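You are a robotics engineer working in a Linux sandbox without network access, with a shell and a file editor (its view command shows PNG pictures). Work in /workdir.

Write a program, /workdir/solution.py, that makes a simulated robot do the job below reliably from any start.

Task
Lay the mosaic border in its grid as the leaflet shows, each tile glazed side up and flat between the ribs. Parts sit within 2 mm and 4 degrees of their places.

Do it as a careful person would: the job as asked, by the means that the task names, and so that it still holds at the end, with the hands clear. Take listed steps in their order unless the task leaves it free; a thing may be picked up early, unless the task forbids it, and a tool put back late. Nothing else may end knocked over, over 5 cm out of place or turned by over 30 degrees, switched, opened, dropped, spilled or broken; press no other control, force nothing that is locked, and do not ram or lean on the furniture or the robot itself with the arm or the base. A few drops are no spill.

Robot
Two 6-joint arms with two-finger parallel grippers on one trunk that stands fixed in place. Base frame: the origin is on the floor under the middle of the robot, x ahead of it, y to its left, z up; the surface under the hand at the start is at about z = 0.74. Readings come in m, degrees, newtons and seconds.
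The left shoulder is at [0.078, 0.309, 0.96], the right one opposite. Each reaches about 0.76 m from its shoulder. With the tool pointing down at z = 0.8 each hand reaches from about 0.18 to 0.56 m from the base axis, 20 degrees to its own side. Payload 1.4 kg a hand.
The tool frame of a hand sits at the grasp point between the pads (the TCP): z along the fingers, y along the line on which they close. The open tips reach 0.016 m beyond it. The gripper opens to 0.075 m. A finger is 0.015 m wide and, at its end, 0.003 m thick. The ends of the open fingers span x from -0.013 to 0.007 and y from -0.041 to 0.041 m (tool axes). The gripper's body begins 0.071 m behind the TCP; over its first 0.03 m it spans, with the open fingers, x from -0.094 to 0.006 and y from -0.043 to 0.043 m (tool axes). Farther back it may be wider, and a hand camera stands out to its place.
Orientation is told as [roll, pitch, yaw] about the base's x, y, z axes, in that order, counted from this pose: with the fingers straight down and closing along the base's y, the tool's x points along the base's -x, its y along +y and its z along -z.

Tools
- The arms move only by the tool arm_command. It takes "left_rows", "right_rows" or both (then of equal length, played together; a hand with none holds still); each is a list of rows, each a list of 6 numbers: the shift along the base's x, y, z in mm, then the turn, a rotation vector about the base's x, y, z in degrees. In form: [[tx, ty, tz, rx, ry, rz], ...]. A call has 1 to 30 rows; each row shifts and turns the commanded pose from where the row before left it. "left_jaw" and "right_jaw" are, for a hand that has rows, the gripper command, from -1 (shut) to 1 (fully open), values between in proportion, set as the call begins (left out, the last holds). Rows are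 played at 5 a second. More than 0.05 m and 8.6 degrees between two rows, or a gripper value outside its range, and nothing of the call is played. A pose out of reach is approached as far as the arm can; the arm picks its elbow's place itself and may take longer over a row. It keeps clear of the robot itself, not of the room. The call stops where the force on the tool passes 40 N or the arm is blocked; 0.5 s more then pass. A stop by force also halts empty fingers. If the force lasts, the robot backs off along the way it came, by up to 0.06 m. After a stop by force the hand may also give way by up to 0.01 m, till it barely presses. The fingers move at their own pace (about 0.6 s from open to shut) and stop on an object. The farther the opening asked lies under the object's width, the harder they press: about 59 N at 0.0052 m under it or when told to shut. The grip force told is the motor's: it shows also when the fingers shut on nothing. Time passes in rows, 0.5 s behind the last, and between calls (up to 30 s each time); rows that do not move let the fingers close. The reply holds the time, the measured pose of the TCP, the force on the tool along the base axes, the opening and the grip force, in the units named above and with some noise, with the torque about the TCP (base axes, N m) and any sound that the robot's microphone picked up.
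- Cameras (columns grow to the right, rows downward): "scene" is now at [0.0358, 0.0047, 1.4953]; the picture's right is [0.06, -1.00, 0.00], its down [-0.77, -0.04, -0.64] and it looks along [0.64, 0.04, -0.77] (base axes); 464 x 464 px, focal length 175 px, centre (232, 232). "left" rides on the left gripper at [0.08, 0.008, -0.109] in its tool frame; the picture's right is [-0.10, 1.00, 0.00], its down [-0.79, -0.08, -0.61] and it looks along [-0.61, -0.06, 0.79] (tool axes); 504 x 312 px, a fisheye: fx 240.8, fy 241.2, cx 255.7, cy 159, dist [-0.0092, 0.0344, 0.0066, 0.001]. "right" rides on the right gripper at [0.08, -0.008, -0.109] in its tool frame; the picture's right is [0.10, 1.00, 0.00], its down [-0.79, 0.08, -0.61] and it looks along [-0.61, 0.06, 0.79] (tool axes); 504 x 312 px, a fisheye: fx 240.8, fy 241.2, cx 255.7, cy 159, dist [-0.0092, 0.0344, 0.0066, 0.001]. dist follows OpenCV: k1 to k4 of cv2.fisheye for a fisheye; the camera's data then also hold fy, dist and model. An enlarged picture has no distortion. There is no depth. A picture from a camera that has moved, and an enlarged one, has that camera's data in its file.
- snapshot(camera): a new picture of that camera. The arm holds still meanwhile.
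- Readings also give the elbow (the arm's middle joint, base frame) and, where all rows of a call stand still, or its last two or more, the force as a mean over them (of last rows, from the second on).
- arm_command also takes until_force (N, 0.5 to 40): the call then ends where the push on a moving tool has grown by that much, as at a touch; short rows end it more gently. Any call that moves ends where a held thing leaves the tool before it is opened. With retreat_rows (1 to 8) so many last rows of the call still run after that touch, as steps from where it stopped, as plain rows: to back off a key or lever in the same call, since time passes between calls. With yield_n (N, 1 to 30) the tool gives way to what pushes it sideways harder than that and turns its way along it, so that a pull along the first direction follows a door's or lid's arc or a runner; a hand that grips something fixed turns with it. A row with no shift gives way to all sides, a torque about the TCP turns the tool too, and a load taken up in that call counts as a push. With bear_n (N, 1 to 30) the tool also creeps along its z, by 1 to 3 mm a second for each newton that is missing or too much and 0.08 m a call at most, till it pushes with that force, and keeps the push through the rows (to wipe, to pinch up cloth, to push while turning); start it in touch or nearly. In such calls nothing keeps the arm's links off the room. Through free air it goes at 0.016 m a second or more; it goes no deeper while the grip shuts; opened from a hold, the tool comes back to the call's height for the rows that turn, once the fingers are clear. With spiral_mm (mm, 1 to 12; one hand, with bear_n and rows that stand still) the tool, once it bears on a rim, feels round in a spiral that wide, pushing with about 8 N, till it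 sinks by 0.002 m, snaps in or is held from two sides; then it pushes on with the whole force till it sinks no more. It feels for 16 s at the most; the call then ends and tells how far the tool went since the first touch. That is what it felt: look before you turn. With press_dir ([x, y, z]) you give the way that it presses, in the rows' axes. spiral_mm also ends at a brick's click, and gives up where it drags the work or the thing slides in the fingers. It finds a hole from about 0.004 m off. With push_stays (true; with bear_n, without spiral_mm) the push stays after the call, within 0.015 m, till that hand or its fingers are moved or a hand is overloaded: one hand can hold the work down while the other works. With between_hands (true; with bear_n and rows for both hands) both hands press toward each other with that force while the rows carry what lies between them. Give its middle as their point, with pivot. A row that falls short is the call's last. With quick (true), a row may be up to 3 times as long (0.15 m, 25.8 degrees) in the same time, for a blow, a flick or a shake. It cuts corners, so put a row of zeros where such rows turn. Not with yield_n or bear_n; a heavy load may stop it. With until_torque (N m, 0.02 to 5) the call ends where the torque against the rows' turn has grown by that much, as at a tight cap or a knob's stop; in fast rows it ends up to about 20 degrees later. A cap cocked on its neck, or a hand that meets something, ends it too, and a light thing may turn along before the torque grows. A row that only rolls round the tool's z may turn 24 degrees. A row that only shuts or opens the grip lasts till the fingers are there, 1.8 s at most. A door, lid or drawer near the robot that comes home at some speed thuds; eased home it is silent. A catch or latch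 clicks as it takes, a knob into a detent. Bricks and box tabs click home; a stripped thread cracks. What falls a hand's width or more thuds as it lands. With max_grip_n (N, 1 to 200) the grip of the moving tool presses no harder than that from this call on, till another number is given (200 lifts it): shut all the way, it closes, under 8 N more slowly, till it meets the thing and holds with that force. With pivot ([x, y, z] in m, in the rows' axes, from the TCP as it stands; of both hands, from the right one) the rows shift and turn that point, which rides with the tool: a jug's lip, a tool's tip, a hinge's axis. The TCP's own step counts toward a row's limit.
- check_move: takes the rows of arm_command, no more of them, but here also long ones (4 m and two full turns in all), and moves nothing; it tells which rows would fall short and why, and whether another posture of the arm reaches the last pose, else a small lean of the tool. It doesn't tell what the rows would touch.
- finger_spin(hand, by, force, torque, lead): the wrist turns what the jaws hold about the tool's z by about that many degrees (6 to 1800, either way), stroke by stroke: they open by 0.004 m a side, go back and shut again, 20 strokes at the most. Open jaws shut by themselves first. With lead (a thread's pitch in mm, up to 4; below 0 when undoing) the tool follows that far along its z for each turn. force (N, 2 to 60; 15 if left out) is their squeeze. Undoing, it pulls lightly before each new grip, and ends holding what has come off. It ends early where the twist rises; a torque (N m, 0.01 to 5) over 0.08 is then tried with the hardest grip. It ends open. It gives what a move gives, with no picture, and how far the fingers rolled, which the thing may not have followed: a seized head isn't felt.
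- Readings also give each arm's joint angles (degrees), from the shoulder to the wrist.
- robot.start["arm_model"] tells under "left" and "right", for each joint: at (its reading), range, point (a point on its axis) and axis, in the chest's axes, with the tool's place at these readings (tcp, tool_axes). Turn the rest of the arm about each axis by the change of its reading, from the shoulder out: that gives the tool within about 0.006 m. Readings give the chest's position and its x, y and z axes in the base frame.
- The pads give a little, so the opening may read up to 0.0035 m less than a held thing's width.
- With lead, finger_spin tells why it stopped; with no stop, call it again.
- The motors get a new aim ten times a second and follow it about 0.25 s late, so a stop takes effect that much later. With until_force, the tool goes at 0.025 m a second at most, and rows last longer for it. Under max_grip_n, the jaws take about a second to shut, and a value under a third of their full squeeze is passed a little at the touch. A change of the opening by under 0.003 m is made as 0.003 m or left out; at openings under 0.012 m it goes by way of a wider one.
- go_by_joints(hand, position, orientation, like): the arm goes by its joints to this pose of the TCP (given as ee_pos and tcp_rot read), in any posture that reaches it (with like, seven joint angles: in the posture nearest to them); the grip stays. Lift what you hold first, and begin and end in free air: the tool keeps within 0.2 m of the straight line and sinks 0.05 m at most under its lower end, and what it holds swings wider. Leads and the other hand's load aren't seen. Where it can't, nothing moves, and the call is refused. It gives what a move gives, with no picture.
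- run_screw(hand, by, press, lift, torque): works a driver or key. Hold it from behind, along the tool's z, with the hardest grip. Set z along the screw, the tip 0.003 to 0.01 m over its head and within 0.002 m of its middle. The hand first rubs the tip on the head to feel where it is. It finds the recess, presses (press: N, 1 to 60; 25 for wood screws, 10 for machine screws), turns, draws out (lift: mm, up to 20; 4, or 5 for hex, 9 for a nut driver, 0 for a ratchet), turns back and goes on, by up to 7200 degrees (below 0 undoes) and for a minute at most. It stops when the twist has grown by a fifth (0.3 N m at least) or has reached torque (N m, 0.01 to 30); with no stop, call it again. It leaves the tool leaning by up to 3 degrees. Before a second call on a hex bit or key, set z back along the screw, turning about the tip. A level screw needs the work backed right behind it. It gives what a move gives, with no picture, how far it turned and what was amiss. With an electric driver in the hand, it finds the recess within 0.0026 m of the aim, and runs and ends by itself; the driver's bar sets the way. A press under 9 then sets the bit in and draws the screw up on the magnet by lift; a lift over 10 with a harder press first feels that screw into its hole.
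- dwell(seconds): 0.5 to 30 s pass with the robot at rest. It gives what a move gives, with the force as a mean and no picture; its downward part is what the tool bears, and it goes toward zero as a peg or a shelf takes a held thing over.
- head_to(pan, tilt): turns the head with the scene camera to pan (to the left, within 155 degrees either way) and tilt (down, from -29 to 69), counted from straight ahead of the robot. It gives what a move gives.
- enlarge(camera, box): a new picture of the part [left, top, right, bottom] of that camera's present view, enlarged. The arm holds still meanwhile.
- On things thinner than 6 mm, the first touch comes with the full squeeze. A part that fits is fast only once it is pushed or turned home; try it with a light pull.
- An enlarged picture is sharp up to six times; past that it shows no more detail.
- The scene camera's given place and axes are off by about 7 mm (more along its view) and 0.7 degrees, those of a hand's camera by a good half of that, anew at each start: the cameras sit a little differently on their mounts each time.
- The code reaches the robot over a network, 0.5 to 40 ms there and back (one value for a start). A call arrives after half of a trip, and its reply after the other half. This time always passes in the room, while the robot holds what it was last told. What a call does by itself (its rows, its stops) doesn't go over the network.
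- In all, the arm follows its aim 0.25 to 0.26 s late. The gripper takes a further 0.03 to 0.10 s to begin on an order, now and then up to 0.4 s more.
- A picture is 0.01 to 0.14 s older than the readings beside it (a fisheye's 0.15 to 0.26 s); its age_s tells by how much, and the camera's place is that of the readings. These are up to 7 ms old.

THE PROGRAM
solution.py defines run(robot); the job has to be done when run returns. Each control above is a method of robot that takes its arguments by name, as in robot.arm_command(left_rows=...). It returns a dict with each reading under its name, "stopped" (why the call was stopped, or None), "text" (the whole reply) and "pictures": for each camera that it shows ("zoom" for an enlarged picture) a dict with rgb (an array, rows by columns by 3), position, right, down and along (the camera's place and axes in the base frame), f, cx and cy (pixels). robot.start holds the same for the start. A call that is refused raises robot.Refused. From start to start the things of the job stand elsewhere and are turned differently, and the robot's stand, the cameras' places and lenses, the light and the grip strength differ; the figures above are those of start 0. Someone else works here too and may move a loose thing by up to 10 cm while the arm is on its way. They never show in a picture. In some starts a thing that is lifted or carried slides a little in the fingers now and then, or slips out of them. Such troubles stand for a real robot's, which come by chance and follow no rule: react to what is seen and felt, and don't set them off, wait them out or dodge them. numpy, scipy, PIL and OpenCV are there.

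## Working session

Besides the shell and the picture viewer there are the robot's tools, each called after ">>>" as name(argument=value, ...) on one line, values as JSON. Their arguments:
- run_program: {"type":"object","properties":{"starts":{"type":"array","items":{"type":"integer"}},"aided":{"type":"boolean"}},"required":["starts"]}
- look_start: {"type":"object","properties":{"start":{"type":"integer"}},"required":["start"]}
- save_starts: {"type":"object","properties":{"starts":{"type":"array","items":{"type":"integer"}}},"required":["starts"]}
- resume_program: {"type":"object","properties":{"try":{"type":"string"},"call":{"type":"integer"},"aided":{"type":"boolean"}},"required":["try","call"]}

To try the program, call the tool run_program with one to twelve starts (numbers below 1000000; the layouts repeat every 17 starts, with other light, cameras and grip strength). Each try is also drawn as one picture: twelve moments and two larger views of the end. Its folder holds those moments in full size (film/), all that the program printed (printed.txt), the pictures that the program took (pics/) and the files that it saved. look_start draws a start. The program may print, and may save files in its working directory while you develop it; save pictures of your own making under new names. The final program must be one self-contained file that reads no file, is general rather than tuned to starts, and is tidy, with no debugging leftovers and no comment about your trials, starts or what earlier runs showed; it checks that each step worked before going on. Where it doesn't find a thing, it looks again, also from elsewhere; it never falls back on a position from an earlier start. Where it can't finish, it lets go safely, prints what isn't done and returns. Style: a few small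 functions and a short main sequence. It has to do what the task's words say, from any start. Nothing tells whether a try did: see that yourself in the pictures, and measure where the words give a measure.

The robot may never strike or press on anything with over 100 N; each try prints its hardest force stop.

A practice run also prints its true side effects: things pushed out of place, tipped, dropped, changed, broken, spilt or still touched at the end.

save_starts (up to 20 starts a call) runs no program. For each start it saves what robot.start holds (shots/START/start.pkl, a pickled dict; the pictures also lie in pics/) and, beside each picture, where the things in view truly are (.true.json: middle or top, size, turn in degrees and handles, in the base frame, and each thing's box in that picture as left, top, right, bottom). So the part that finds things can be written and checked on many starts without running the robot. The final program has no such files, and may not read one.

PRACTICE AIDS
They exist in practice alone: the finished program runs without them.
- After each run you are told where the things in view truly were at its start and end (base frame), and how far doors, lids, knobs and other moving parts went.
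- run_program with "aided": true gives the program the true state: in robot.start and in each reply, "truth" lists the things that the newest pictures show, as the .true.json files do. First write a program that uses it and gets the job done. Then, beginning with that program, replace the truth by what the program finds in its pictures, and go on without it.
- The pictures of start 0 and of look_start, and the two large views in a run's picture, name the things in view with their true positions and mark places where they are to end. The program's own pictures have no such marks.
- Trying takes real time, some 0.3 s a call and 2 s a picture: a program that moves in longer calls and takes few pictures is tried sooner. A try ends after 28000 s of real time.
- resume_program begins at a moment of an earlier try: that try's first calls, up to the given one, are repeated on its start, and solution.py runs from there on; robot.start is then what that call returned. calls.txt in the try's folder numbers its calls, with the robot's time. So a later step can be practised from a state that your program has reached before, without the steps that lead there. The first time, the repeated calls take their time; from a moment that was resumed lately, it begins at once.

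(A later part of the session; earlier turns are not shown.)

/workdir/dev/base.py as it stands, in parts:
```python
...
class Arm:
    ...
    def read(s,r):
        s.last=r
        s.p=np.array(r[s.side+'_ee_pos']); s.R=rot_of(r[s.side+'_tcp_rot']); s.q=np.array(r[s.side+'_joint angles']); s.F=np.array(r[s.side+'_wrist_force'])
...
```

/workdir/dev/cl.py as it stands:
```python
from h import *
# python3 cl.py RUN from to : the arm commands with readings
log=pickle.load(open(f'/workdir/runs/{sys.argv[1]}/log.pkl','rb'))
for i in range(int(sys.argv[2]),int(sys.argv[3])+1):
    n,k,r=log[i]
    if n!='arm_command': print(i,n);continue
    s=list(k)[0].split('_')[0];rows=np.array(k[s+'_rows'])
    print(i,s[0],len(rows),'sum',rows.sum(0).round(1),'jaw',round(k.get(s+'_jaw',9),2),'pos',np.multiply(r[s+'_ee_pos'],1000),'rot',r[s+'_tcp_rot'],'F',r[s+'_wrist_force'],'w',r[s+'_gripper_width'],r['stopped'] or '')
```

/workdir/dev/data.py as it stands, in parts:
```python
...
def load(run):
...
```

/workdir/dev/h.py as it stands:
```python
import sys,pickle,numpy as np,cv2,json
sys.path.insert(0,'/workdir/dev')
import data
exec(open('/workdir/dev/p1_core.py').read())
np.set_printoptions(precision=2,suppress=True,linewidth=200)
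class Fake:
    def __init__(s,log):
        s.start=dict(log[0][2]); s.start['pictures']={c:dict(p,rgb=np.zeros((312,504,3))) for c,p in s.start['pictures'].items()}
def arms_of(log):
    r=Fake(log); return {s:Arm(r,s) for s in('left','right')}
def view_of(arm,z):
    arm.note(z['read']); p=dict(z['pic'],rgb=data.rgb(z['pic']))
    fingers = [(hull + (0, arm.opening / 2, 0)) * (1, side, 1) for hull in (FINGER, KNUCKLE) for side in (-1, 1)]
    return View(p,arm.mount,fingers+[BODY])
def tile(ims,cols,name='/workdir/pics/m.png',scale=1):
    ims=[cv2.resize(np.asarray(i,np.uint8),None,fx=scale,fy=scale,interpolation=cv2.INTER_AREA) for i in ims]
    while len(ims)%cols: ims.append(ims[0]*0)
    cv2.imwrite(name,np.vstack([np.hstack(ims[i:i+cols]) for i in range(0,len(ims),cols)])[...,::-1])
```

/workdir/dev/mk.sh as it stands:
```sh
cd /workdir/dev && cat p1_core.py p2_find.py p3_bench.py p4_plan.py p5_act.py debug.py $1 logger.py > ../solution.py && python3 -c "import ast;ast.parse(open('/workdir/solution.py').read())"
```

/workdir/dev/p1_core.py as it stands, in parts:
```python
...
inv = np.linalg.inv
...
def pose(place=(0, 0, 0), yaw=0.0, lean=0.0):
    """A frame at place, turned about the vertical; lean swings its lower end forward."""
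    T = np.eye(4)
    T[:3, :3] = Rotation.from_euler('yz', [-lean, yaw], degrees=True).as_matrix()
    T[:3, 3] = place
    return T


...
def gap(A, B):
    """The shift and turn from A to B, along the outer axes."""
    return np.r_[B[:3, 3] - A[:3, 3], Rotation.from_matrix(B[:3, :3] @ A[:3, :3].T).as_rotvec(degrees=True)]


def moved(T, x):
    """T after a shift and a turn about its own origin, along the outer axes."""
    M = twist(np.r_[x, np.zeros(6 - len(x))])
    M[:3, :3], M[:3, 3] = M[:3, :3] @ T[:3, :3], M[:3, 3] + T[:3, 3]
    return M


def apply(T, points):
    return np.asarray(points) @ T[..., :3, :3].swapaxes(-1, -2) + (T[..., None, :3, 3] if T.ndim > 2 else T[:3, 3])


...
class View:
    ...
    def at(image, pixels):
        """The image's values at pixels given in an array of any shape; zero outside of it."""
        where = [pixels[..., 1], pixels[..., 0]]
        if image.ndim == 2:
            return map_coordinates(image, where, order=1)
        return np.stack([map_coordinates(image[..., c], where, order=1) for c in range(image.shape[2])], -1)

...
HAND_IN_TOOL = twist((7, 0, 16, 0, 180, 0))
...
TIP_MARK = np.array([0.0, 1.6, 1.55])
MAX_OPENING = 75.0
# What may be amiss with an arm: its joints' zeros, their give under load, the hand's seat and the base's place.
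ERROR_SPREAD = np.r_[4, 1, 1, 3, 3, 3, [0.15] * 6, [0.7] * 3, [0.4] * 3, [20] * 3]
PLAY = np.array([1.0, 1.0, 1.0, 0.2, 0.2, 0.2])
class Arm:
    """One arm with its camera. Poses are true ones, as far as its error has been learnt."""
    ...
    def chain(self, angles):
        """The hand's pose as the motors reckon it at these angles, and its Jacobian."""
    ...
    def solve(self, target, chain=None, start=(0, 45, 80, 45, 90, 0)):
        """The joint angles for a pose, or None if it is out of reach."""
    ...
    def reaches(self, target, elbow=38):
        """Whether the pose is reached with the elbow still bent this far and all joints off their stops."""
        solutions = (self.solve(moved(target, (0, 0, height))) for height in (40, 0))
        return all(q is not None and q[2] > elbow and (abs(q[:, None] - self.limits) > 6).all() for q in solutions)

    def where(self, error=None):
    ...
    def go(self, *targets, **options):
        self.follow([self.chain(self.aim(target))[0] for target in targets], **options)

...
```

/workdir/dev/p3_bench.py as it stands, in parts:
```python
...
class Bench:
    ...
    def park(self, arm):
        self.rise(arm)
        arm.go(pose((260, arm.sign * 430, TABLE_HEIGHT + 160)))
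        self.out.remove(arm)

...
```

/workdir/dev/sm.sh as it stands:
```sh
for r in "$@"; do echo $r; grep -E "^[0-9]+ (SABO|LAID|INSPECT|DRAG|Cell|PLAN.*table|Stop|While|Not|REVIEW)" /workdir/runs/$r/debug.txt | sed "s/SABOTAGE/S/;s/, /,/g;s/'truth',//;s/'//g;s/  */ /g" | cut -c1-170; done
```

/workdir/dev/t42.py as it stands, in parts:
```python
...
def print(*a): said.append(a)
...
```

```bash
cd /workdir; bash dev/sm.sh 023_start7 023_start4 | grep -v "LAID.*(0,0)" | cut -c1-160; grep -h review runs/023_start*/debug.txt | cut -c1-90
```

```text
023_start7
65 S drop 0 0.41 ([0.454,0.165,0.76],-94.0,16)
65 Cell 1: dropped
73 INSPECT (square,yellow) [468.34 148.73 765.59 -13.6 -9.15 -96.29] [0.83] 0.92 True ([0.454,0.165,0.76],-94.0,16)
73 PLAN 0 (square,yellow) table left [462.31 148.47 761.91 -14.64 -4.08 -5.96] -4.0
114 Cell 2: a tile is not where it was
122 INSPECT (narrow,red) [449.22 201.31 753.47 0.07 0.46 -8.8 ] [0.83] 0.94 False ([0.43,0.216,0.754],-95.0,0)
160 S drop 2 0.56 ([0.498,0.153,0.773],-90.0,70)
160 Cell 3: dropped
168 INSPECT (square,green) [516.11 132.37 763.78 -23.33 25.14 82.51] [0.72] 0.84 True ([0.498,0.151,0.765],-92.0,31)
168 PLAN 2 (square,green) table left [516.03 131.35 762.06 7.21 -8.28 84.66] -2.0
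265 S drop 4 0.31 ([0.574,0.168,0.759],179.0,13)
265 Cell 5: dropped
273 INSPECT (square,red) [592.77 146.03 759.89 12.77 0.5 -4.13] [0.8] 0.95 True ([0.574,0.168,0.759],179.0,13)
273 PLAN 4 (square,red) table left [589.34 146.72 758. 11.87 -20.36 -6.42] -2.0
330 S drop 5 0.66 ([0.457,-0.16,0.768],-91.0,0)
330 Cell 6: dropped
338 INSPECT (narrow,yellow) [ 455.32 -177.02 770.71 0.48 2.63 -4.04] [0.76] 0.97 True ([0.457,-0.16,0.768],-91.0,0)
338 PLAN 5 (narrow,yellow) table right [ 449.46 -176.58 766.98 0.21 -5.01 -4.07] -4.0
396 S drop 6 0.2 ([0.488,-0.277,0.76],-92.0,16)
396 Cell 7: dropped
404 INSPECT (square,black) [ 481.58 -294.64 759.32 15.43 -0.06 -5.53] [0.88] 0.91 True ([0.488,-0.277,0.76],-92.0,16)
404 PLAN 6 (square,black) table right [ 480.8 -301.99 753.14 4.24 -3.56 84.44] -4.0
440 PLAN 7 (narrow,green) table left [611.48 177.66 749.11 -1.01 -19.98 -5.75] -5.0
477 S drop 7 0.54 ([0.411,-0.053,0.768],-90.0,11)
477 Cell 8: dropped
485 INSPECT (narrow,green) [416.62 -67.04 771.15 0.79 11.9 -3.37] [0.76] 0.79 True ([0.411,-0.053,0.768],-90.0,11)
485 PLAN 7 (narrow,green) table right [411.77 -66.72 768.08 0.29 -5.01 -3.45] -4.0
522 PLAN 8 (square,green) table right [ 560.03 -346.78 748.67 -1.05 -19.98 -5.94] -5.0
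583 S drop 9 0.2 ([0.557,0.07,0.754],-95.0,0)
583 Cell 10: dropped
591 INSPECT (square,brown) [570.67 48.73 754.53 0.09 0.07 -98.32] [0.76] 0.91 False ([0.557,0.07,0.754],-95.0,0)
630 S drop 10 1 ([0.436,0.021,0.768],-92.0,0)
630 Cell 11: dropped
638 INSPECT (narrow,red) [447.59 5.88 768.97 -0.5 -1.25 -5.75] [0.61] 0.94 True ([0.436,0.021,0.768],-92.0,0)
638 PLAN 10 (narrow,red) table left [441.22 6.53 770.83 -0.69 -4.97 -5.74] 2.0
691 S off 11 [ 1.94 -1.94]
707 LAID 11 (0,-1) 0.14 0.96 ([0.437,-0.017,0.766],-92.0,6)
719 DRAG [ 0.39 3.98 -0. ] [-0.66 4.09 -1.45] [-0.91 4.11 -9.03]
724 PLAN 12 (narrow,black) table left [594.73 -42.6 748.91 -0.86 -39.99 -2.35] -5.0
745 Cell 13: the left arm fell short
753 INSPECT (narrow,black) [345.87 53.84 744.38 -0. -0.34 -1.04] [0.97,0.97] 0.88 False ([0.335,0.066,0.745],-88.0,0)
766 S off 12 [-2.21 0. ]
784 LAID 12 (-1,0) 0.49 0.89 ([0.433,-0.052,0.766],-92.0,6)
797 DRAG [ 3.98 -0.39 -0. ] [ 6.54 -1.97 -0.95] [ 6.14 -2.85 -9.37]
802 PLAN 13 (square,red) table right [ 583.55 -126.69 748.95 16.5 -32.33 52.32] -5.0
838 S drop 13 0.81 ([0.419,-0.089,0.767],174.0,7)
838 Cell 14: dropped
846 INSPECT (square,red) [ 423.39 -103.68 769.06 0.52 8.63 -9. ] [0.57] 0.97 True ([0.419,-0.089,0.767],174.0,7)
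846 PLAN 13 (square,red) table right [ 418.97 -102.97 770.76 -0.55 -4.98 -9. ] 1.0
023_start4
58 S drop 0 0.98 ([0.495,0.251,0.766],-93.0,6)
58 Cell 1: dropped
66 INSPECT (square,yellow) [487.21 261.74 766.22 0.2 5.39 -3.33] [0.82] 0.97 True ([0.495,0.251,0.766],-93.0,6)
66 PLAN 0 (square,yellow) table left [481.91 262.05 765.71 -0.11 -5. -3.33] -1.0
116 S off 1 [-2.62 0. ]
132 LAID 1 (-1,1) 0.44 0.87 ([0.494,0.213,0.766],-94.0,6)
145 DRAG [ 3.8 -4.19 -0. ] [ 4.83 -4.91 -1.05] [ 4.03 -6.37 -10.32]
166 S drop 2 1 ([0.494,0.174,0.764],-92.0,0)
166 Cell 3: dropped
174 INSPECT (square,green) [484.75 184.45 765.23 0.64 -0.57 87.66] [0.75] 0.88 True ([0.494,0.174,0.764],-92.0,0)
174 PLAN 2 (square,green) table left [484.5 178.17 765.15 3.87 -3.94 87.6 ] 0.0
229 S off 3 [2.48 0. ]
245 LAID 3 (1,0) 0.47 0.72 ([0.495,0.136,0.766],-91.0,6)
258 DRAG [-4. 0.19 -0. ] [-4.56 -1.08 -2.09] [ -5.12 0.22 -10.61]
278 S drop 4 1 ([0.487,0.098,0.766],-93.0,6)
278 Cell 5: dropped
286 INSPECT (square,red) [476.43 107.71 766.94 0.33 6.39 -3.2 ] [0.84] 0.96 True ([0.487,0.098,0.766],-93.0,6)
286 PLAN 4 (square,red) table left [476.85 111.26 768.94 -21.03 -10.18 -90.94] 2.0
333 PLAN 5 (narrow,yellow) table right [ 396.96 -165.22 748.2 0. -5. 0.04] -5.0
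427 S drop 7 0.73 ([0.492,0.098,0.764],-2.0,0)
427 Cell 8: dropped
441 INSPECT (narrow,green) [507.73 90.63 772.63 3.61 38.13 -0.2 ] [0.69] 0.44 True ([0.492,0.098,0.764],-2.0,0)
441 PLAN 7 (narrow,green) table left [507.53 90.92 767.71 3.02 -19.96 -1.91] -4.0
493 PLAN 8 (square,green) table right [ 570.42 -167.68 748.32 -0.75 -24.99 -3.37] -5.0
526 Cell 9: stopped in row 6 (left hand): the held thing left the tool; the commanded pose is now the measured one
535 INSPECT (square,green) [328.73 -63.72 743.48 -0.47 0.55 0.93] [0.85,0.87] 0.95 False ([0.34,-0.073,0.745],-88.0,0)
578 S drop 9 0.82 ([0.466,0.206,0.774],-93.0,0)
578 Cell 10: dropped
586 INSPECT (square,brown) [457.45 216.85 774.19 -0.61 -1.65 176.28] [0.66] 0.9 True ([0.466,0.206,0.774],-93.0,0)
586 PLAN 9 (square,brown) table left [451.28 217.33 770.15 0.92 -5.03 -3.76] -4.0
622 PLAN 10 (narrow,red) table right [416.46 -73.5 749.32 -1.95 -4.74 -44.64] -5.0
661 S drop 10 0.83 ([0.428,0.123,0.767],72.0,7)
661 Cell 11: dropped
669 INSPECT (narrow,red) [416.87 134.17 769.42 1.35 8.67 -18.95] [0.7] 0.92 True ([0.428,0.123,0.767],72.0,7)
669 PLAN 10 (narrow,red) table left [411.94 135.86 766.18 -0.92 -4.94 -18.96] -4.0
706 PLAN 11 (square,yellow) table right [488. -81.87 748.57 -0.15 -10. -1.66] -5.0
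750 S drop 11 0.95 ([0.437,0.119,0.768],-92.0,0)
750 Cell 12: dropped
758 INSPECT (square,yellow) [426.18 130.76 770.25 1.24 1.39 -2.02] [0.54] 0.94 True ([0.437,0.119,0.768],-92.0,0)
758 PLAN 11 (square,yellow) table left [420.28 130.96 770.39 1.13 -5.02 -2.09] 0.0
812 Cell 13: a tile is not where it was
820 INSPECT (narrow,black) [564.67 168.93 753.68 -0.06 0.23 1.99] [0.96] 0.9 False ([0.573,0.16,0.754],-87.0,0)
830 S off 12 [2.3 0. ]
848 PLAN 13 (square,red) table left [579.09 34.36 748.44 0.15 -40. 0.41] -5.0
884 S drop 13 0.47 ([0.384,0.047,0.757],-92.0,33)
884 Cell 14: dropped
892 INSPECT (square,red) [370.63 59.06 760.67 -0.91 -32.09 -2.52] [0.78] 0.97 True ([0.384,0.047,0.757],-92.0,33)
892 PLAN 13 (square,red) table left [362.93 59.38 751.11 -0.29 -5. -2.63] -4.0
951 S drop 14 0.48 ([0.488,-0.017,0.764],88.0,0)
951 Cell 15: dropped
959 INSPECT (square,yellow) [498.44 -40.4 761.3 1.26 -26.62 176.23] [0.79] 0.95 True ([0.509,-0.056,0.76],-91.0,17)
959 PLAN 14 (square,yellow) table right [493.34 -40.85 763.31 16.95 -10.17 -3.42] 2.0
988 Cell 15: stopped in row 6 (left hand): the held thing left the tool; the commanded pose is now the measured one
997 INSPECT (square,yellow) [327.65 -61.27 742.74 -0.34 0.12 -0.61] [0.81,0.85] 1.0 False ([0.339,-0.07,0.745],-90.0,0)
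1029    review 4 ('square', 'red') [176.82  71.63  51.06] red
1029    review 5 ('narrow', 'yellow') [181.19 133.42  33.71] yellow
1029    review 6 ('square', 'black') [44.61 39.33 35.01] black
1029    review 7 ('narrow', 'green') [121.25 131.4   56.81] green
1029    review 11 ('square', 'yellow') [191.19 140.06  31.61] yellow
1029    review 12 ('narrow', 'black') [43.77 37.58 32.02] black
1029    review 13 ('square', 'red') [129.83  53.92  38.08] red
1029    review 14 ('square', 'yellow') [163.26 118.69  24.77] yellow
1031    review 0 ('square', 'yellow') [164.12 119.15  29.83] yellow
1031    review 1 ('narrow', 'red') [173.    69.72  49.19] red
1031    review 2 ('square', 'green') [127.58 136.01  57.79] green
1031    review 3 ('narrow', 'brown') [106.67  65.45  36.25] brown
1031    review 8 ('square', 'green') [127.77 135.62  57.48] green
1031    review 9 ('square', 'brown') [106.34  65.83  36.87] brown
1031    review 10 ('narrow', 'red') [167.02  66.86  46.63] red
1031    review 11 ('square', 'yellow') [183.09 134.15  26.04] yellow
913    review 4 ('square', 'red') [152.9   61.22  43.45] red
913    review 5 ('narrow', 'yellow') [190.35 137.35  31.76] yellow
913    review 6 ('square', 'black') [41.88 36.41 32.79] black
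913    review 7 ('narrow', 'green') [116.01 123.56  52.85] green
913    review 11 ('square', 'yellow') [157.79 111.36  27.06] yellow
913    review 12 ('narrow', 'black') [41.37 35.3  30.07] black
913    review 13 ('square', 'red') [155.04  61.23  42.95] red
913    review 14 ('square', 'yellow') [196.7  142.61  28.56] yellow
916    review 0 ('square', 'yellow') [161.09 115.36  29.05] yellow
916    review 1 ('narrow', 'red') [153.55  61.86  43.39] red
916    review 2 ('square', 'green') [110.28 119.43  50.9 ] green
916    review 3 ('narrow', 'brown') [98.21 61.37 34.43] brown
916    review 8 ('square', 'green') [88.91 94.33 42.09] green
916    review 9 ('square', 'brown') [79.64 51.86 30.72] brown
916    review 10 ('narrow', 'red') [127.39  53.4   37.1 ] red
916    review 11 ('square', 'yellow') [170.19 122.9   27.2 ] yellow
```

```bash
cd /workdir/dev; python3 cl.py 023_start7 740 747 | cut -c1-200;  python3 cl.py 023_start4 519 527 | cut -c1-230; python3 cl.py 023_start4 982 989 | cut -c1-230; python3 - <<'E'
import pickle
log=pickle.load(open('/workdir/runs/023_start7/log.pkl','rb'))
print([l for l in log[745][2]['text'].split('\n') if 'reach' in l or 'left_joint' in l or 'left_elb' in l])
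E
grep -h "left the tool" /workdir/runs/0*/debug.txt | cut -c1-100; grep -l "left the tool" /workdir/runs/0*/debug.txt
```

```text
740 l 4 sum [ 0.  0. -3.  0.  0.  0.] jaw 9 pos [321.8  53.  767.6] rot [-1.2, -43.5, 2.0] F [-0.3, 0.0, 0.9] w 0.0213 
741 l 4 sum [ 0.  0. -3.  0.  0.  0.] jaw 9 pos [323.3  52.6 766.8] rot [-1.1, -44.0, 2.1] F [-2.4, 0.7, 7.4] w 0.0213 
742 l 4 sum [ 0.  0. -3.  0.  0.  0.] jaw 9 pos [324.1  52.9 765.8] rot [-0.6, -44.3, 1.5] F [-7.1, 3.1, 20.1] w 0.0213 
743 l 4 sum [0. 0. 0. 0. 0. 0.] jaw -0.11 pos [324.   56.5 766.2] rot [1.0, -44.6, 0.5] F [-8.6, 3.9, 18.4] w 0.0327 
744 l 7 sum [ 0.   0.  69.7  0.   0.   0. ] jaw 9 pos [323.9  53.1 830.4] rot [-1.1, -44.1, 1.9] F [0.2, -0.1, -1.1] w 0.0331 
745 l 15 sum [-89.9 390.4  88.2   3.8  41.3  -0.2] jaw 9 pos [322.9  56.3 831.1] rot [-1.1, -43.8, 2.1] F [0.4, -0.2, -0.1] w 0.0331 
746 l 3 sum [0. 0. 0. 0. 0. 0.] jaw 9 pos [323.   56.3 831.2] rot [-1.1, -43.8, 2.1] F [-0.4, -0.4, -0.2] w 0.0331 
747 l 4 sum [0. 0. 0. 0. 0. 0.] jaw 0.1 pos [322.2  57.4 830.8] rot [-1.1, -43.8, 2.1] F [-0.3, -0.1, -0.4] w 0.041 
519 enlarge
520 l 12 sum [ -2.2   3.5 -23.1   0.3  -0.    0.9] jaw 9 pos [343.  -64.4 761.4] rot [1.4, -1.3, 0.7] F [-0.1, 0.1, 0.5] w 0.0622 
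521 enlarge
522 l 6 sum [ 0.  0. -6.  0.  0.  0.] jaw 9 pos [342.4 -64.7 758.1] rot [1.4, -1.3, 0.6] F [0.6, 1.9, 6.4] w 0.0622 
523 l 4 sum [ 0.  0. -3.  0.  0.  0.] jaw 9 pos [342.3 -64.6 757.7] rot [1.4, -1.3, 0.6] F [1.1, 0.3, 10.6] w 0.0622 
524 l 4 sum [0. 0. 0. 0. 0. 0.] jaw -1.0 pos [342.4 -65.2 757.6] rot [1.5, -1.4, 0.9] F [-1.2, 2.4, 10.6] w 0.047 
525 enlarge
526 l 7 sum [ 0.   0.  60.1  0.   0.   0. ] jaw 9 pos [342.4 -64.7 800.6] rot [1.6, -1.5, 0.8] F [1.5, -1.6, -0.9] w 0.0 stopped in row 6 (left hand): the held thing left the tool; the commanded pose is now the measured one
527 l 3 sum [0. 0. 0. 0. 0. 0.] jaw 9 pos [342.2 -64.5 800.1] rot [1.6, -1.4, 0.8] F [0.0, -0.4, -0.1] w 0.0 
982 enlarge
983 l 12 sum [ -4.6  -1.9 -22.5   0.3  -0.4   0.4] jaw 9 pos [341.7 -62.9 760.6] rot [1.5, -1.7, 0.0] F [-1.2, 0.7, 0.6] w 0.062 
984 enlarge
985 l 6 sum [ 0.  0. -6.  0.  0.  0.] jaw 9 pos [341.2 -63.  758.2] rot [1.5, -1.6, 0.0] F [-1.8, 2.8, 6.0] w 0.0619 
986 l 4 sum [0. 0. 0. 0. 0. 0.] jaw -1.0 pos [341.6 -63.5 758.1] rot [1.5, -1.5, 0.0] F [-0.9, 2.1, 7.4] w 0.047 
987 enlarge
988 l 6 sum [ 0.   0.  56.6  0.   0.   0. ] jaw 9 pos [342.1 -62.8 806.5] rot [1.6, -1.6, -0.1] F [0.3, 0.8, 0.0] w 0.0 stopped in row 6 (left hand): the held thing left the tool; the commanded pose is now the measured one
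989 l 3 sum [0. 0. 0. 0. 0. 0.] jaw 9 pos [342.  -62.8 806.2] rot [1.6, -1.5, 0.0] F [0.6, 0.1, 0.0] w 0.0 
['left_joint angles: [53.6, 13.3, 0.0, 133.1, 4.3, 124.1, 46.1]', 'left_elbow: [0.1081, 0.235, 1.217]', "left hand out of reach, approached as far as the arm can: row 1 (row 1: the arm would meet the robot's body; short by 0.025 m and 3.0 degrees)"]
103 TROUBLE 2 the left arm stopped: stopped in row 7 (left hand): the held thing left the tool; the 
62 Cell 1: stopped in row 5 (left hand): the held thing left the tool; the commanded pose is now the
642 Cell 15: stopped in row 5 (right hand): the held thing left the tool; the commanded pose is now 
526 Cell 9: stopped in row 6 (left hand): the held thing left the tool; the commanded pose is now th
988 Cell 15: stopped in row 6 (left hand): the held thing left the tool; the commanded pose is now t
/workdir/runs/017_start16/debug.txt
/workdir/runs/018_start16/debug.txt
/workdir/runs/023_start4/debug.txt
```

```bash
cd /workdir/dev; cat > probe1.py <<'E'
def run(robot):
    arm=Arm(robot,'left');tool=inv(HAND_IN_TOOL)
    arm.go(pose((340,200,900),0,10))
    for x in (305,325,345):
      for lean in (20,30,35,40,45):
        out=''
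        for y in (-110,-25,60,145,230):
          for yaw in (0,-45,45):
            rows=[];at=arm.command
            for z in (830,800,745):
                T=pose((x,y,z),yaw,lean);rows.append(gap(at@tool,T@tool).tolist());at=T
            try: t=robot.check_move(left_rows=rows)['text']
            except robot.Refused as e: t='refused '+str(e)
            if x==305 and lean==45 and y<100 and yaw==0: _b.print(t)
            out+=('B' if 'body' in t or 'itself' in t else 'x' if 'short' in t and 'no row' not in t.lower() else '.')+('' if arm.reaches(T) else '!')
          out+=' '
        _b.print(x,lean,out)
E
bash mk.sh probe1.py
```

```text
(no output)
```

>>> run_program(starts=[7], aided=true)

```text
start 7: the program ran to its end; ended at 11 s after 226 calls; force stops 0; side effects: none; picture: runs/024_start7/film.png
truly, at the start (base frame, m): mosaic grid middle [0.459, -0.015, 0.756], turned -92.0 degrees; square mosaic tile middle [0.495, -0.239, 0.754], turned -91.0 degrees; narrow mosaic tile middle [0.432, 0.29, 0.754], turned -94.0 degrees; square mosaic tile middle [0.576, -0.324, 0.754], turned -93.0 degrees; narrow mosaic tile middle [0.513, 0.205, 0.754], turned -88.0 degrees; square mosaic tile middle [0.582, -0.1, 0.754], turned -122.0 degrees; narrow mosaic tile middle [0.408, -0.318, 0.754], turned -89.0 degrees; square mosaic tile middle [0.492, -0.321, 0.754], turned -93.0 degrees; narrow mosaic tile middle [0.596, 0.202, 0.754], turned -92.0 degrees; square mosaic tile middle [0.516, 0.287, 0.754], turned -91.0 degrees; square mosaic tile middle [0.59, 0.08, 0.754], turned -96.0 degrees; narrow mosaic tile middle [0.412, -0.236, 0.754], turned -92.0 degrees; square mosaic tile middle [0.429, 0.208, 0.754], turned -94.0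 degrees; narrow mosaic tile middle [0.586, -0.02, 0.754], turned -89.0 degrees; square mosaic tile middle [0.612, 0.266, 0.754], turned -177.0 degrees; square mosaic tile middle [0.579, -0.242, 0.754], turned -91.0 degrees
truly, at the end (base frame, m): mosaic grid middle [0.459, -0.015, 0.756], turned -92.0 degrees; square mosaic tile middle [0.495, -0.239, 0.754], turned -91.0 degrees; narrow mosaic tile middle [0.432, 0.29, 0.754], turned -94.0 degrees; square mosaic tile middle [0.576, -0.324, 0.754], turned -93.0 degrees; narrow mosaic tile middle [0.513, 0.205, 0.754], turned -88.0 degrees; square mosaic tile middle [0.582, -0.1, 0.754], turned -122.0 degrees; narrow mosaic tile middle [0.408, -0.318, 0.754], turned -89.0 degrees; square mosaic tile middle [0.492, -0.321, 0.754], turned -93.0 degrees; narrow mosaic tile middle [0.596, 0.202, 0.754], turned -92.0 degrees; square mosaic tile middle [0.516, 0.287, 0.754], turned -91.0 degrees; square mosaic tile middle [0.59, 0.08, 0.754], turned -96.0 degrees; narrow mosaic tile middle [0.412, -0.236, 0.754], turned -92.0 degrees; square mosaic tile middle [0.429, 0.208, 0.754], turned -94.0 degrees; narrow mosaic tile middle [0.586, -0.02, 0.754], turned -89.0 degrees; square mosaic tile middle [0.612, 0.266, 0.754], turned -177.0 degrees; square mosaic tile middle [0.579, -0.242, 0.754], turned -91.0 degrees
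305 20 ... ... ... ... ... 
305 30 B..! B.. B.. B.. B.. 
305 35 B.x! B.. B.. B.. B.. 
305 40 B.x! B..! B.. B.. B.. 
left hand would fall short: row 1, 2, 3 (row 1: the arm would meet the robot's body; short by 0.006 m and 1.0 degrees; no clear posture reaches the last pose from here; it does with the tool turned by [8.0, -11.0, 8.0] degrees about the base axes)
left hand would fall short: row 1, 2, 3 (row 1: the arm would meet the robot's body; short by 0.005 m and 1.0 degrees; no clear posture reaches the last pose from here; it does with the tool turned by [8.0, -11.0, 8.0] degrees about the base axes)
left hand would fall short: row 2, 3 (row 2: the arm would meet the robot's body; short by 0.031 m and 1.0 degrees; no clear posture reaches the last pose from here; it does with the tool turned by [8.0, -11.0, 8.0] degrees about the base axes)
305 45 B.x! B..! B.. B.. B!.. 
325 20 ... ... ... ... ... 
325 30 ... ... ... ... ... 
325 35 ..x! ... ... ... ... 
325 40 B.x! B.. B.. B.. B.. 
325 45 B.x! B..! B.. B.. B.. 
345 20 ... ... ... ... ... 
345 30 ..x! ... ... ... ... 
345 35 ..x! ... ... ... ... 
345 40 ..x! ... ... ... ... 
345 45 ..x! ... ... ... ...
```

```bash
cd /workdir/dev; cat t23.py; python3 - <<'E'
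def sub(f,a,b):
    s=open(f).read();assert s.count(a)==1,(f,a,s.count(a));open(f,'w').write(s.replace(a,b))
f='p1_core.py'
sub(f,'''        """Whether the pose is reached with the elbow still bent this far and all joints off their stops."""
        solutions = (self.solve(moved(target, (0, 0, height))) for height in (40, 0))
        return all(q is not None and q[2] > elbow and (abs(q[:, None] - self.limits) > 6).all() for q in solutions)
''','''        """Whether the pose is reached with the elbow still bent this far, all joints off their stops and the trunk clear."""
        solutions = (self.solve(moved(target, (0, 0, height))) for height in (40, 0))
        return all(q is not None and q[2] > elbow and (abs(q[:, None] - self.limits) > 6).all()
                   and apply(self.chain(q)[0], CAMERA_BACK)[0] > TRUNK_FRONT for q in solutions)
''')
sub(f,"MAX_OPENING = 75.0\n","MAX_OPENING = 75.0\nCAMERA_BACK, TRUNK_FRONT = (-87, 0, 150), 178.0\n")
E
grep -n "error\b" /workdir/runs/023_start7/debug.txt | head -3; grep -h "found grid" /workdir/runs/0{17,18,19,20,21,22,23}*/debug.txt | cut -c1-90 | head -40
```

```text
from h import *
import time,glob
DEBUG=0
for p in('p2_find','p3_bench','p4_plan'): exec(open(p+'.py').read())
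COL={(589,304):'red',(589,222):'green',(505,304):'green',(505,222):'brown',(421,304):'red',(421,222):'yellow',(587,100):'brown',(587,0):'black',(587,-100):'red',(589,-222):'yellow',(589,-304):'green',(505,-222):'yellow',(505,-304):'black',(421,-222):'red',(421,-304):'yellow'}
NAME=dict(Y='yellow',R='red',G='green',B='brown',K='black');PAT=[(s,NAME[c]) for (s,_),c in zip(CELLS,'YRGBRYKGGBRYKRY')]
class R: pass
for st in range(17):
    r=R();r.start=pickle.load(open(f'/workdir/shots/{st}/start.pkl','rb'));b=Bench(r)
    tr=json.load(open(f'/workdir/shots/{st}/pics/000_scene.true.json'));tr=tr if isinstance(tr,list) else tr['things']
    g=[t for t in tr if 'grid' in t['name']][0];b.grid=b.mat=G=pose((g['centre'][0]*1000+3.4,g['centre'][1]*1000,759),g['yaw']+90)
    for t in tr:
        if 'tile' in t['name']:
            P=pose(np.multiply(t['centre'],1000),t['yaw']+90);c=min(COL.items(),key=lambda kv:np.linalg.norm(np.subtract(kv[0],apply(inv(G),P[:3,3])[:2]+(463.4,0))))[1]
            b.loose.append(Tile((t['name'].split()[0],c),P))
    out=[];t0=time.time();n=len(b.loose)
    for cell,kind in enumerate(PAT):
        ts=sorted([t for t in b.loose if t.kind==kind],key=lambda t:apart(t.pose,G@CELLS[cell][1]))
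        if not ts: out.append('?');continue
        p=next(filter(None,(direct(b,t,cell) for t in ts)),None);tag='';p=p and (p,None)
        if not p: p=next(filter(None,(by_way_of_table(b,t,cell) for t in ts)),None);tag='*'
        if not p: out.append('NONE');continue
        h=p[0];lean=round(np.degrees(np.arccos(h.grip[2,2])));out.append(f"{tag}{h.arm.side[0]}{lean}"+(f"y{heading(h.tile.pose@h.grip):.0f}" if abs(heading(h.tile.pose@h.grip))>30 else '')+(f'p{h.play:.0f}' if h.play<7 else '')+(f'@{p[1][1,3]:.0f}' if tag and abs(p[1][1,3])!=60 else ''))
        b.loose.remove(h.tile);b.laid[cell]=h.tile
    print(st,n,round(G[1,3]),' '.join(out),round(time.time()-t0))
9    found grid [457.89  -6.3  757.64   2.2    2.06  -0.75] 0.87
24    found grid [464.16   6.89 771.42   5.38  -0.79  -1.01] 0.8
9    found grid [466.14 118.34 761.29  -1.89  -1.51   0.43] 0.91
24    found grid [449.09 126.87 757.19  -0.77   1.26   2.6 ] 0.85
9    found grid [453.93  76.45 759.81  -1.68   2.18  -0.52] 0.9
24    found grid [455.83  94.74 768.19   1.42  -2.08   3.35] 0.77
9    found grid [455.07  33.01 758.56   0.95   2.5    0.79] 0.9
24    found grid [472.42  63.4  780.86   5.54  -3.88   2.95] 0.79
9    found grid [455.75 132.91 757.63   0.23   3.41  -2.71] 0.82
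24    found grid [458.48 104.44 745.73  -3.51   2.1   -1.98] 0.92
9    found grid [475.32  22.36 768.26  -1.29  -3.     4.28] 0.87
24    found grid [470.54  34.93 764.75   0.2   -1.78  -1.2 ] 0.85
9    found grid [454.99  32.56 759.     0.87   2.53   0.75] 0.91
24    found grid [473.66  62.51 781.34   5.48  -3.92   2.76] 0.78
9    found grid [468.37 -26.81 763.36  -0.01  -1.96  -0.99] 0.9
24    found grid [459.68 -19.59 761.83   0.1    0.7    0.64] 0.89
9    found grid [448.77  96.09 757.86   1.51   4.64  -3.09] 0.86
24    found grid [466.41  98.69 772.55   3.23  -1.85   0.03] 0.92
9    found grid [470.31 -26.28 765.33  -0.59  -1.9    0.7 ] 0.87
24    found grid [464.14  -8.66 765.15   2.22  -0.61  -0.8 ] 0.9
9    found grid [461.39  76.57 761.26  -0.45   0.66  -3.  ] 0.84
24    found grid [468.21  66.1  755.04  -1.82   1.38  -3.53] 0.88
9    found grid [450.72  -8.48 756.26   2.37   2.08  -5.07] 0.89
24    found grid [457.71 -19.16 761.05   0.74   1.55  -1.99] 0.87
8    found grid [456.96 134.69 754.67   0.71   3.49  -2.64] 0.84
22    found grid [461.91 103.53 744.92  -3.42   2.02  -2.21] 0.89
8    found grid [469.15 -32.74 771.32  -0.54  -4.11  -5.61] 0.88
22    found grid [449.12 -37.65 751.38  -2.16   4.32  -3.76] 0.9
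1473    found grid [490.42 -24.04 778.49   1.7   -1.86  -5.65] 0.65
8    found grid [456.81 134.68 754.74   0.6    3.64  -2.77] 0.82
22    found grid [461.45 104.1  745.38  -3.42   2.07  -2.16] 0.86
8    found grid [469.27 -32.54 771.38  -0.49  -4.13  -5.57] 0.88
22    found grid [448.1  -36.07 751.45  -2.12   4.26  -3.52] 0.89
```

```bash
cd /workdir/dev; sed -e "s/b.grid=b.mat=G=pose((g\['centre'\]\[0\]\*1000+3.4,/b.grid=b.mat=G=pose((g['centre'][0]*1000+3.4,/" -e "s/^    out=\[\];t0/    for a in b.arms: a.error[18]=float(sys.argv[1])\n    out=[];t0/" -e "s/+(f'@{p\[1\]\[1,3\]:.0f}' if tag and abs(p\[1\]\[1,3\])!=60 else '')/+(f'@{p[1][1,3]:.0f},{heading(p[1]@h.grip):.0f}' if tag else '')/" t23.py > t23b.py; export OMP_NUM_THREADS=1; timeout 570 python3 t23b.py 15 > /tmp/a.txt & timeout 570 python3 t23b.py -12 > /tmp/b.txt; wait; cat /tmp/a.txt /tmp/b.txt
```

```text
0 15 -20 l5 l5 l5 l15 r20 r5 r5 *l15@60,-0 r25y40 l25 r5 r5 *r35@-60,-45 l20 r15 4
1 15 -20 l10 l5y-75 l5y-39 l15 r20 r5 r5 *l15@60,-0 r25 l25 r5 r5 *r35@-60,-45 l20 r15 4
2 15 -20 l5 l5 l5 l15 r20 r5 r5 *l15@60,-0 r25 l25 r5y-33 r5 *r25@-60,-0 l20 r15 4
3 15 80 l5 l5 l5 l5 l15 r15 r10 l25 *r15@-60,-0 l20 r25 r15 l25 *r35@-60,-45 r20 5
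4 15 124 l5 l5 l5 l5 l20 r25 r15 l20y31 *r15@-60,-0 l20 *r5y-44@-60,-0 *r5@-60,-0 l25 *l35@60,-45 r25 9
5 15 -20 l5 l5y-60 l5 l15 r20 r5y90 r5 *l15@60,-0 r25 l25 r5 r5 *r25@-60,-0 l20 r15 4
6 15 30 l5 l5 l5 l5y-79 r25 r5 r5 *l15@60,-0 *r15@-60,-0 l20 r15y-84 r5 *l35@60,-45 l15 r20 5
7 15 -15 l5 l5 l5 l10 r25y-32 r5 r5 *l20@60,-0 r25 l25 r5 r5 *r35@-60,-45 l20 r15 4
8 15 -70 l5 l10y-72 l15 l20 r20 r5 r5 *l20@60,-0 r20 *l30@60,-45 r5 r5 r25 *l15@60,-0 r15 5
9 15 80 l5 l5 l5 l5 l25 r15 r10 l25 *r15@-60,-0 l20 r25y-53 r15 l25 *r35@-60,-45 r25y43 6
10 15 -20 l5 l5 l5 l15y-54 r20 r5 r5 *l25y-47@60,-0 r25 l25 r5 r5 *r35@-60,-45 l20 r15 4
11 15 130 l5 l5 l5 l5 l25y-44 r25y-58 r15 l15 *r20@-60,-0 l15 l20 *r5@-60,-0 l25y-72 l20 r25 7
12 15 -70 l5 l10 l15 l20 r20 r5 r5 *l20@60,-0 r15 l25 r5 r5 r25 *l15@60,-0 r15 4
13 15 30 l5 l5 l5 l5 r25 r5 r5p4 *l15@60,-0 *r15@-60,-0 l20 r15 r5 *l35@60,-45 l15 r20 5
14 15 80 l5 l5 l5 l5y-54 l20 r15 r10 l25 *r20@-60,0 l20 r25 r15 l25 *l35@60,-45 r20 6
15 15 -70 l5 l10 l15 l20 r20 r5y-73 r5 *l20@60,-0 r15 l25 r5 r5 *r25y32@-60,-0 *l15@60,-0 r15 5
16 15 24 l5 l5 l5 l5y-71 r25 r5 r5 *l15@60,-0 *r20@-60,-0 l20 r10y32 r5 *l35@60,-45 l15 r20 5
0 15 -20 l5 l10 l15 l20 r25 r5 r5 *l25@60,-0 *r25y40@-60,-0 l25 r10 r5 *r40@-60,-0 l25 r20 6
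1 15 -20 l10 l10y-75 l15y-39 l20 r25 r5 r5 *l25@60,-0 *r20@-60,-0 *l30@60,-0 r10 r5 *r40@-60,-0 l25 r20 7
2 15 -20 l5 l10 l15 l20 r25 r5 r5 *l25@60,-0 *r20@-60,-0 *l30@60,-0 r10y-33 r5 *r35@-60,-0 l25 r20 7
3 15 80 l5 l5 l5 l5 l25 r20 r15 *l20@60,-0 *r25@-60,-0 l25 *r5@-60,-0 r20 *l35@60,-0 *r40@-60,-0 r25 10
4 15 124 l5 l5 l10 l5 l25 *r5@-60,-0 r20 l25y31 *r25@-60,-0 l25 *r5y-44@-60,-0 *r10@-60,-0 l25 *l40@60,-0 r25 11
5 15 -20 l5 l10y-60 l15 l20 r25 r5y90 r5 *l25@60,-0 *r20@-60,-0 *l30@60,-0 r10 r5 *r35@-60,-0 l25 r20 8
6 15 30 l5 l5 l5 l10y-79 l20 r15 r10 *l20@60,-0 *r20@-60,-0 l25 r20y-84 r10 *l40@60,-0 *r35@-60,-0 r25 9
7 15 -15 l5 l10 l15 l20 l25 r5 r5 *l25@60,-0 *r20@-60,-0 *l30@60,-0 r10 r5 *r40@-60,-0 *r30y58@-60,-0 r20 10
8 15 -70 l10 l15y-72 l20 *l5@60,-0 r25 r5 r5 *l25@60,-0 r25 *l35@60,-0 r5 r5 *r35@-60,-0 *l20@60,-0 r20 9
9 15 80 l5 l5 l5 l5 l25 r20 r15 *l20@60,-0 *r25@-60,-0 l25 *r5y37@-60,-0 r20 *l35@60,-0 *r40@-60,-0 *r30y43@-60,-0 11
10 15 -20 l5 l10 l15 l20y-54 r25 r5 r5 *l30y-47@60,-0 *r20@-60,-0 *l30@60,-0 r10 r5 *r40@-60,-0 l25 r20 7
11 15 130 l5 l5 l5 l5 l25 *r5y32@-60,-0 r20 l20 *r25@-60,-0 l20 l25 *r15@-60,-0 *l30@60,-0 *l35y-44@60,-0 *r30@-60,-0 12
12 15 -70 l10 l15 l20 *l5@60,-0 r25 r5 r5 *l25@60,-0 r20 *l35@60,-0 r5 r5 *r35@-60,-0 *l20@60,-0 r20 8
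13 15 30 l5 l5 l5 l10 l20 r15 r10p4 *l20@60,-0 *r20@-60,-0 l25 r20 r10 *l40@60,-0 *r35@-60,-0 r25 8
14 15 80 l5 l5 l5 l5y-54 l25 r20 r15 *l20@60,-0 *r25@-60,-0 l25 *r5@-60,-0 r20 *l35@60,-0 *l40@60,-0 r25 10
15 15 -70 l10 l15 l20 *l5@60,-0 r25 r5y-73 r5 *l25@60,-0 r25 *l35@60,-0 r5 r5 *r30y32@-60,-0 *l20@60,-0 r20 7
16 15 24 l5 l5 l5 l15y-71 l20 r15 r10 *l20@60,-0 *r25@-60,-0 l25 r20y32 r10 *l40@60,-0 *r35@-60,-0 r25 8
```

```bash
cd /workdir; sed -i 's/arm.go(pose((260, arm.sign \* 430/arm.go(pose((280, arm.sign * 430/' dev/p3_bench.py; bash dev/mk.sh; cp solution.py dev/old/sol_v24.py; df -h /workdir | tail -1; du -sh runs
```

```text
/dev/vda        252G  4.4G   77G   6% /
2.0G	runs
```

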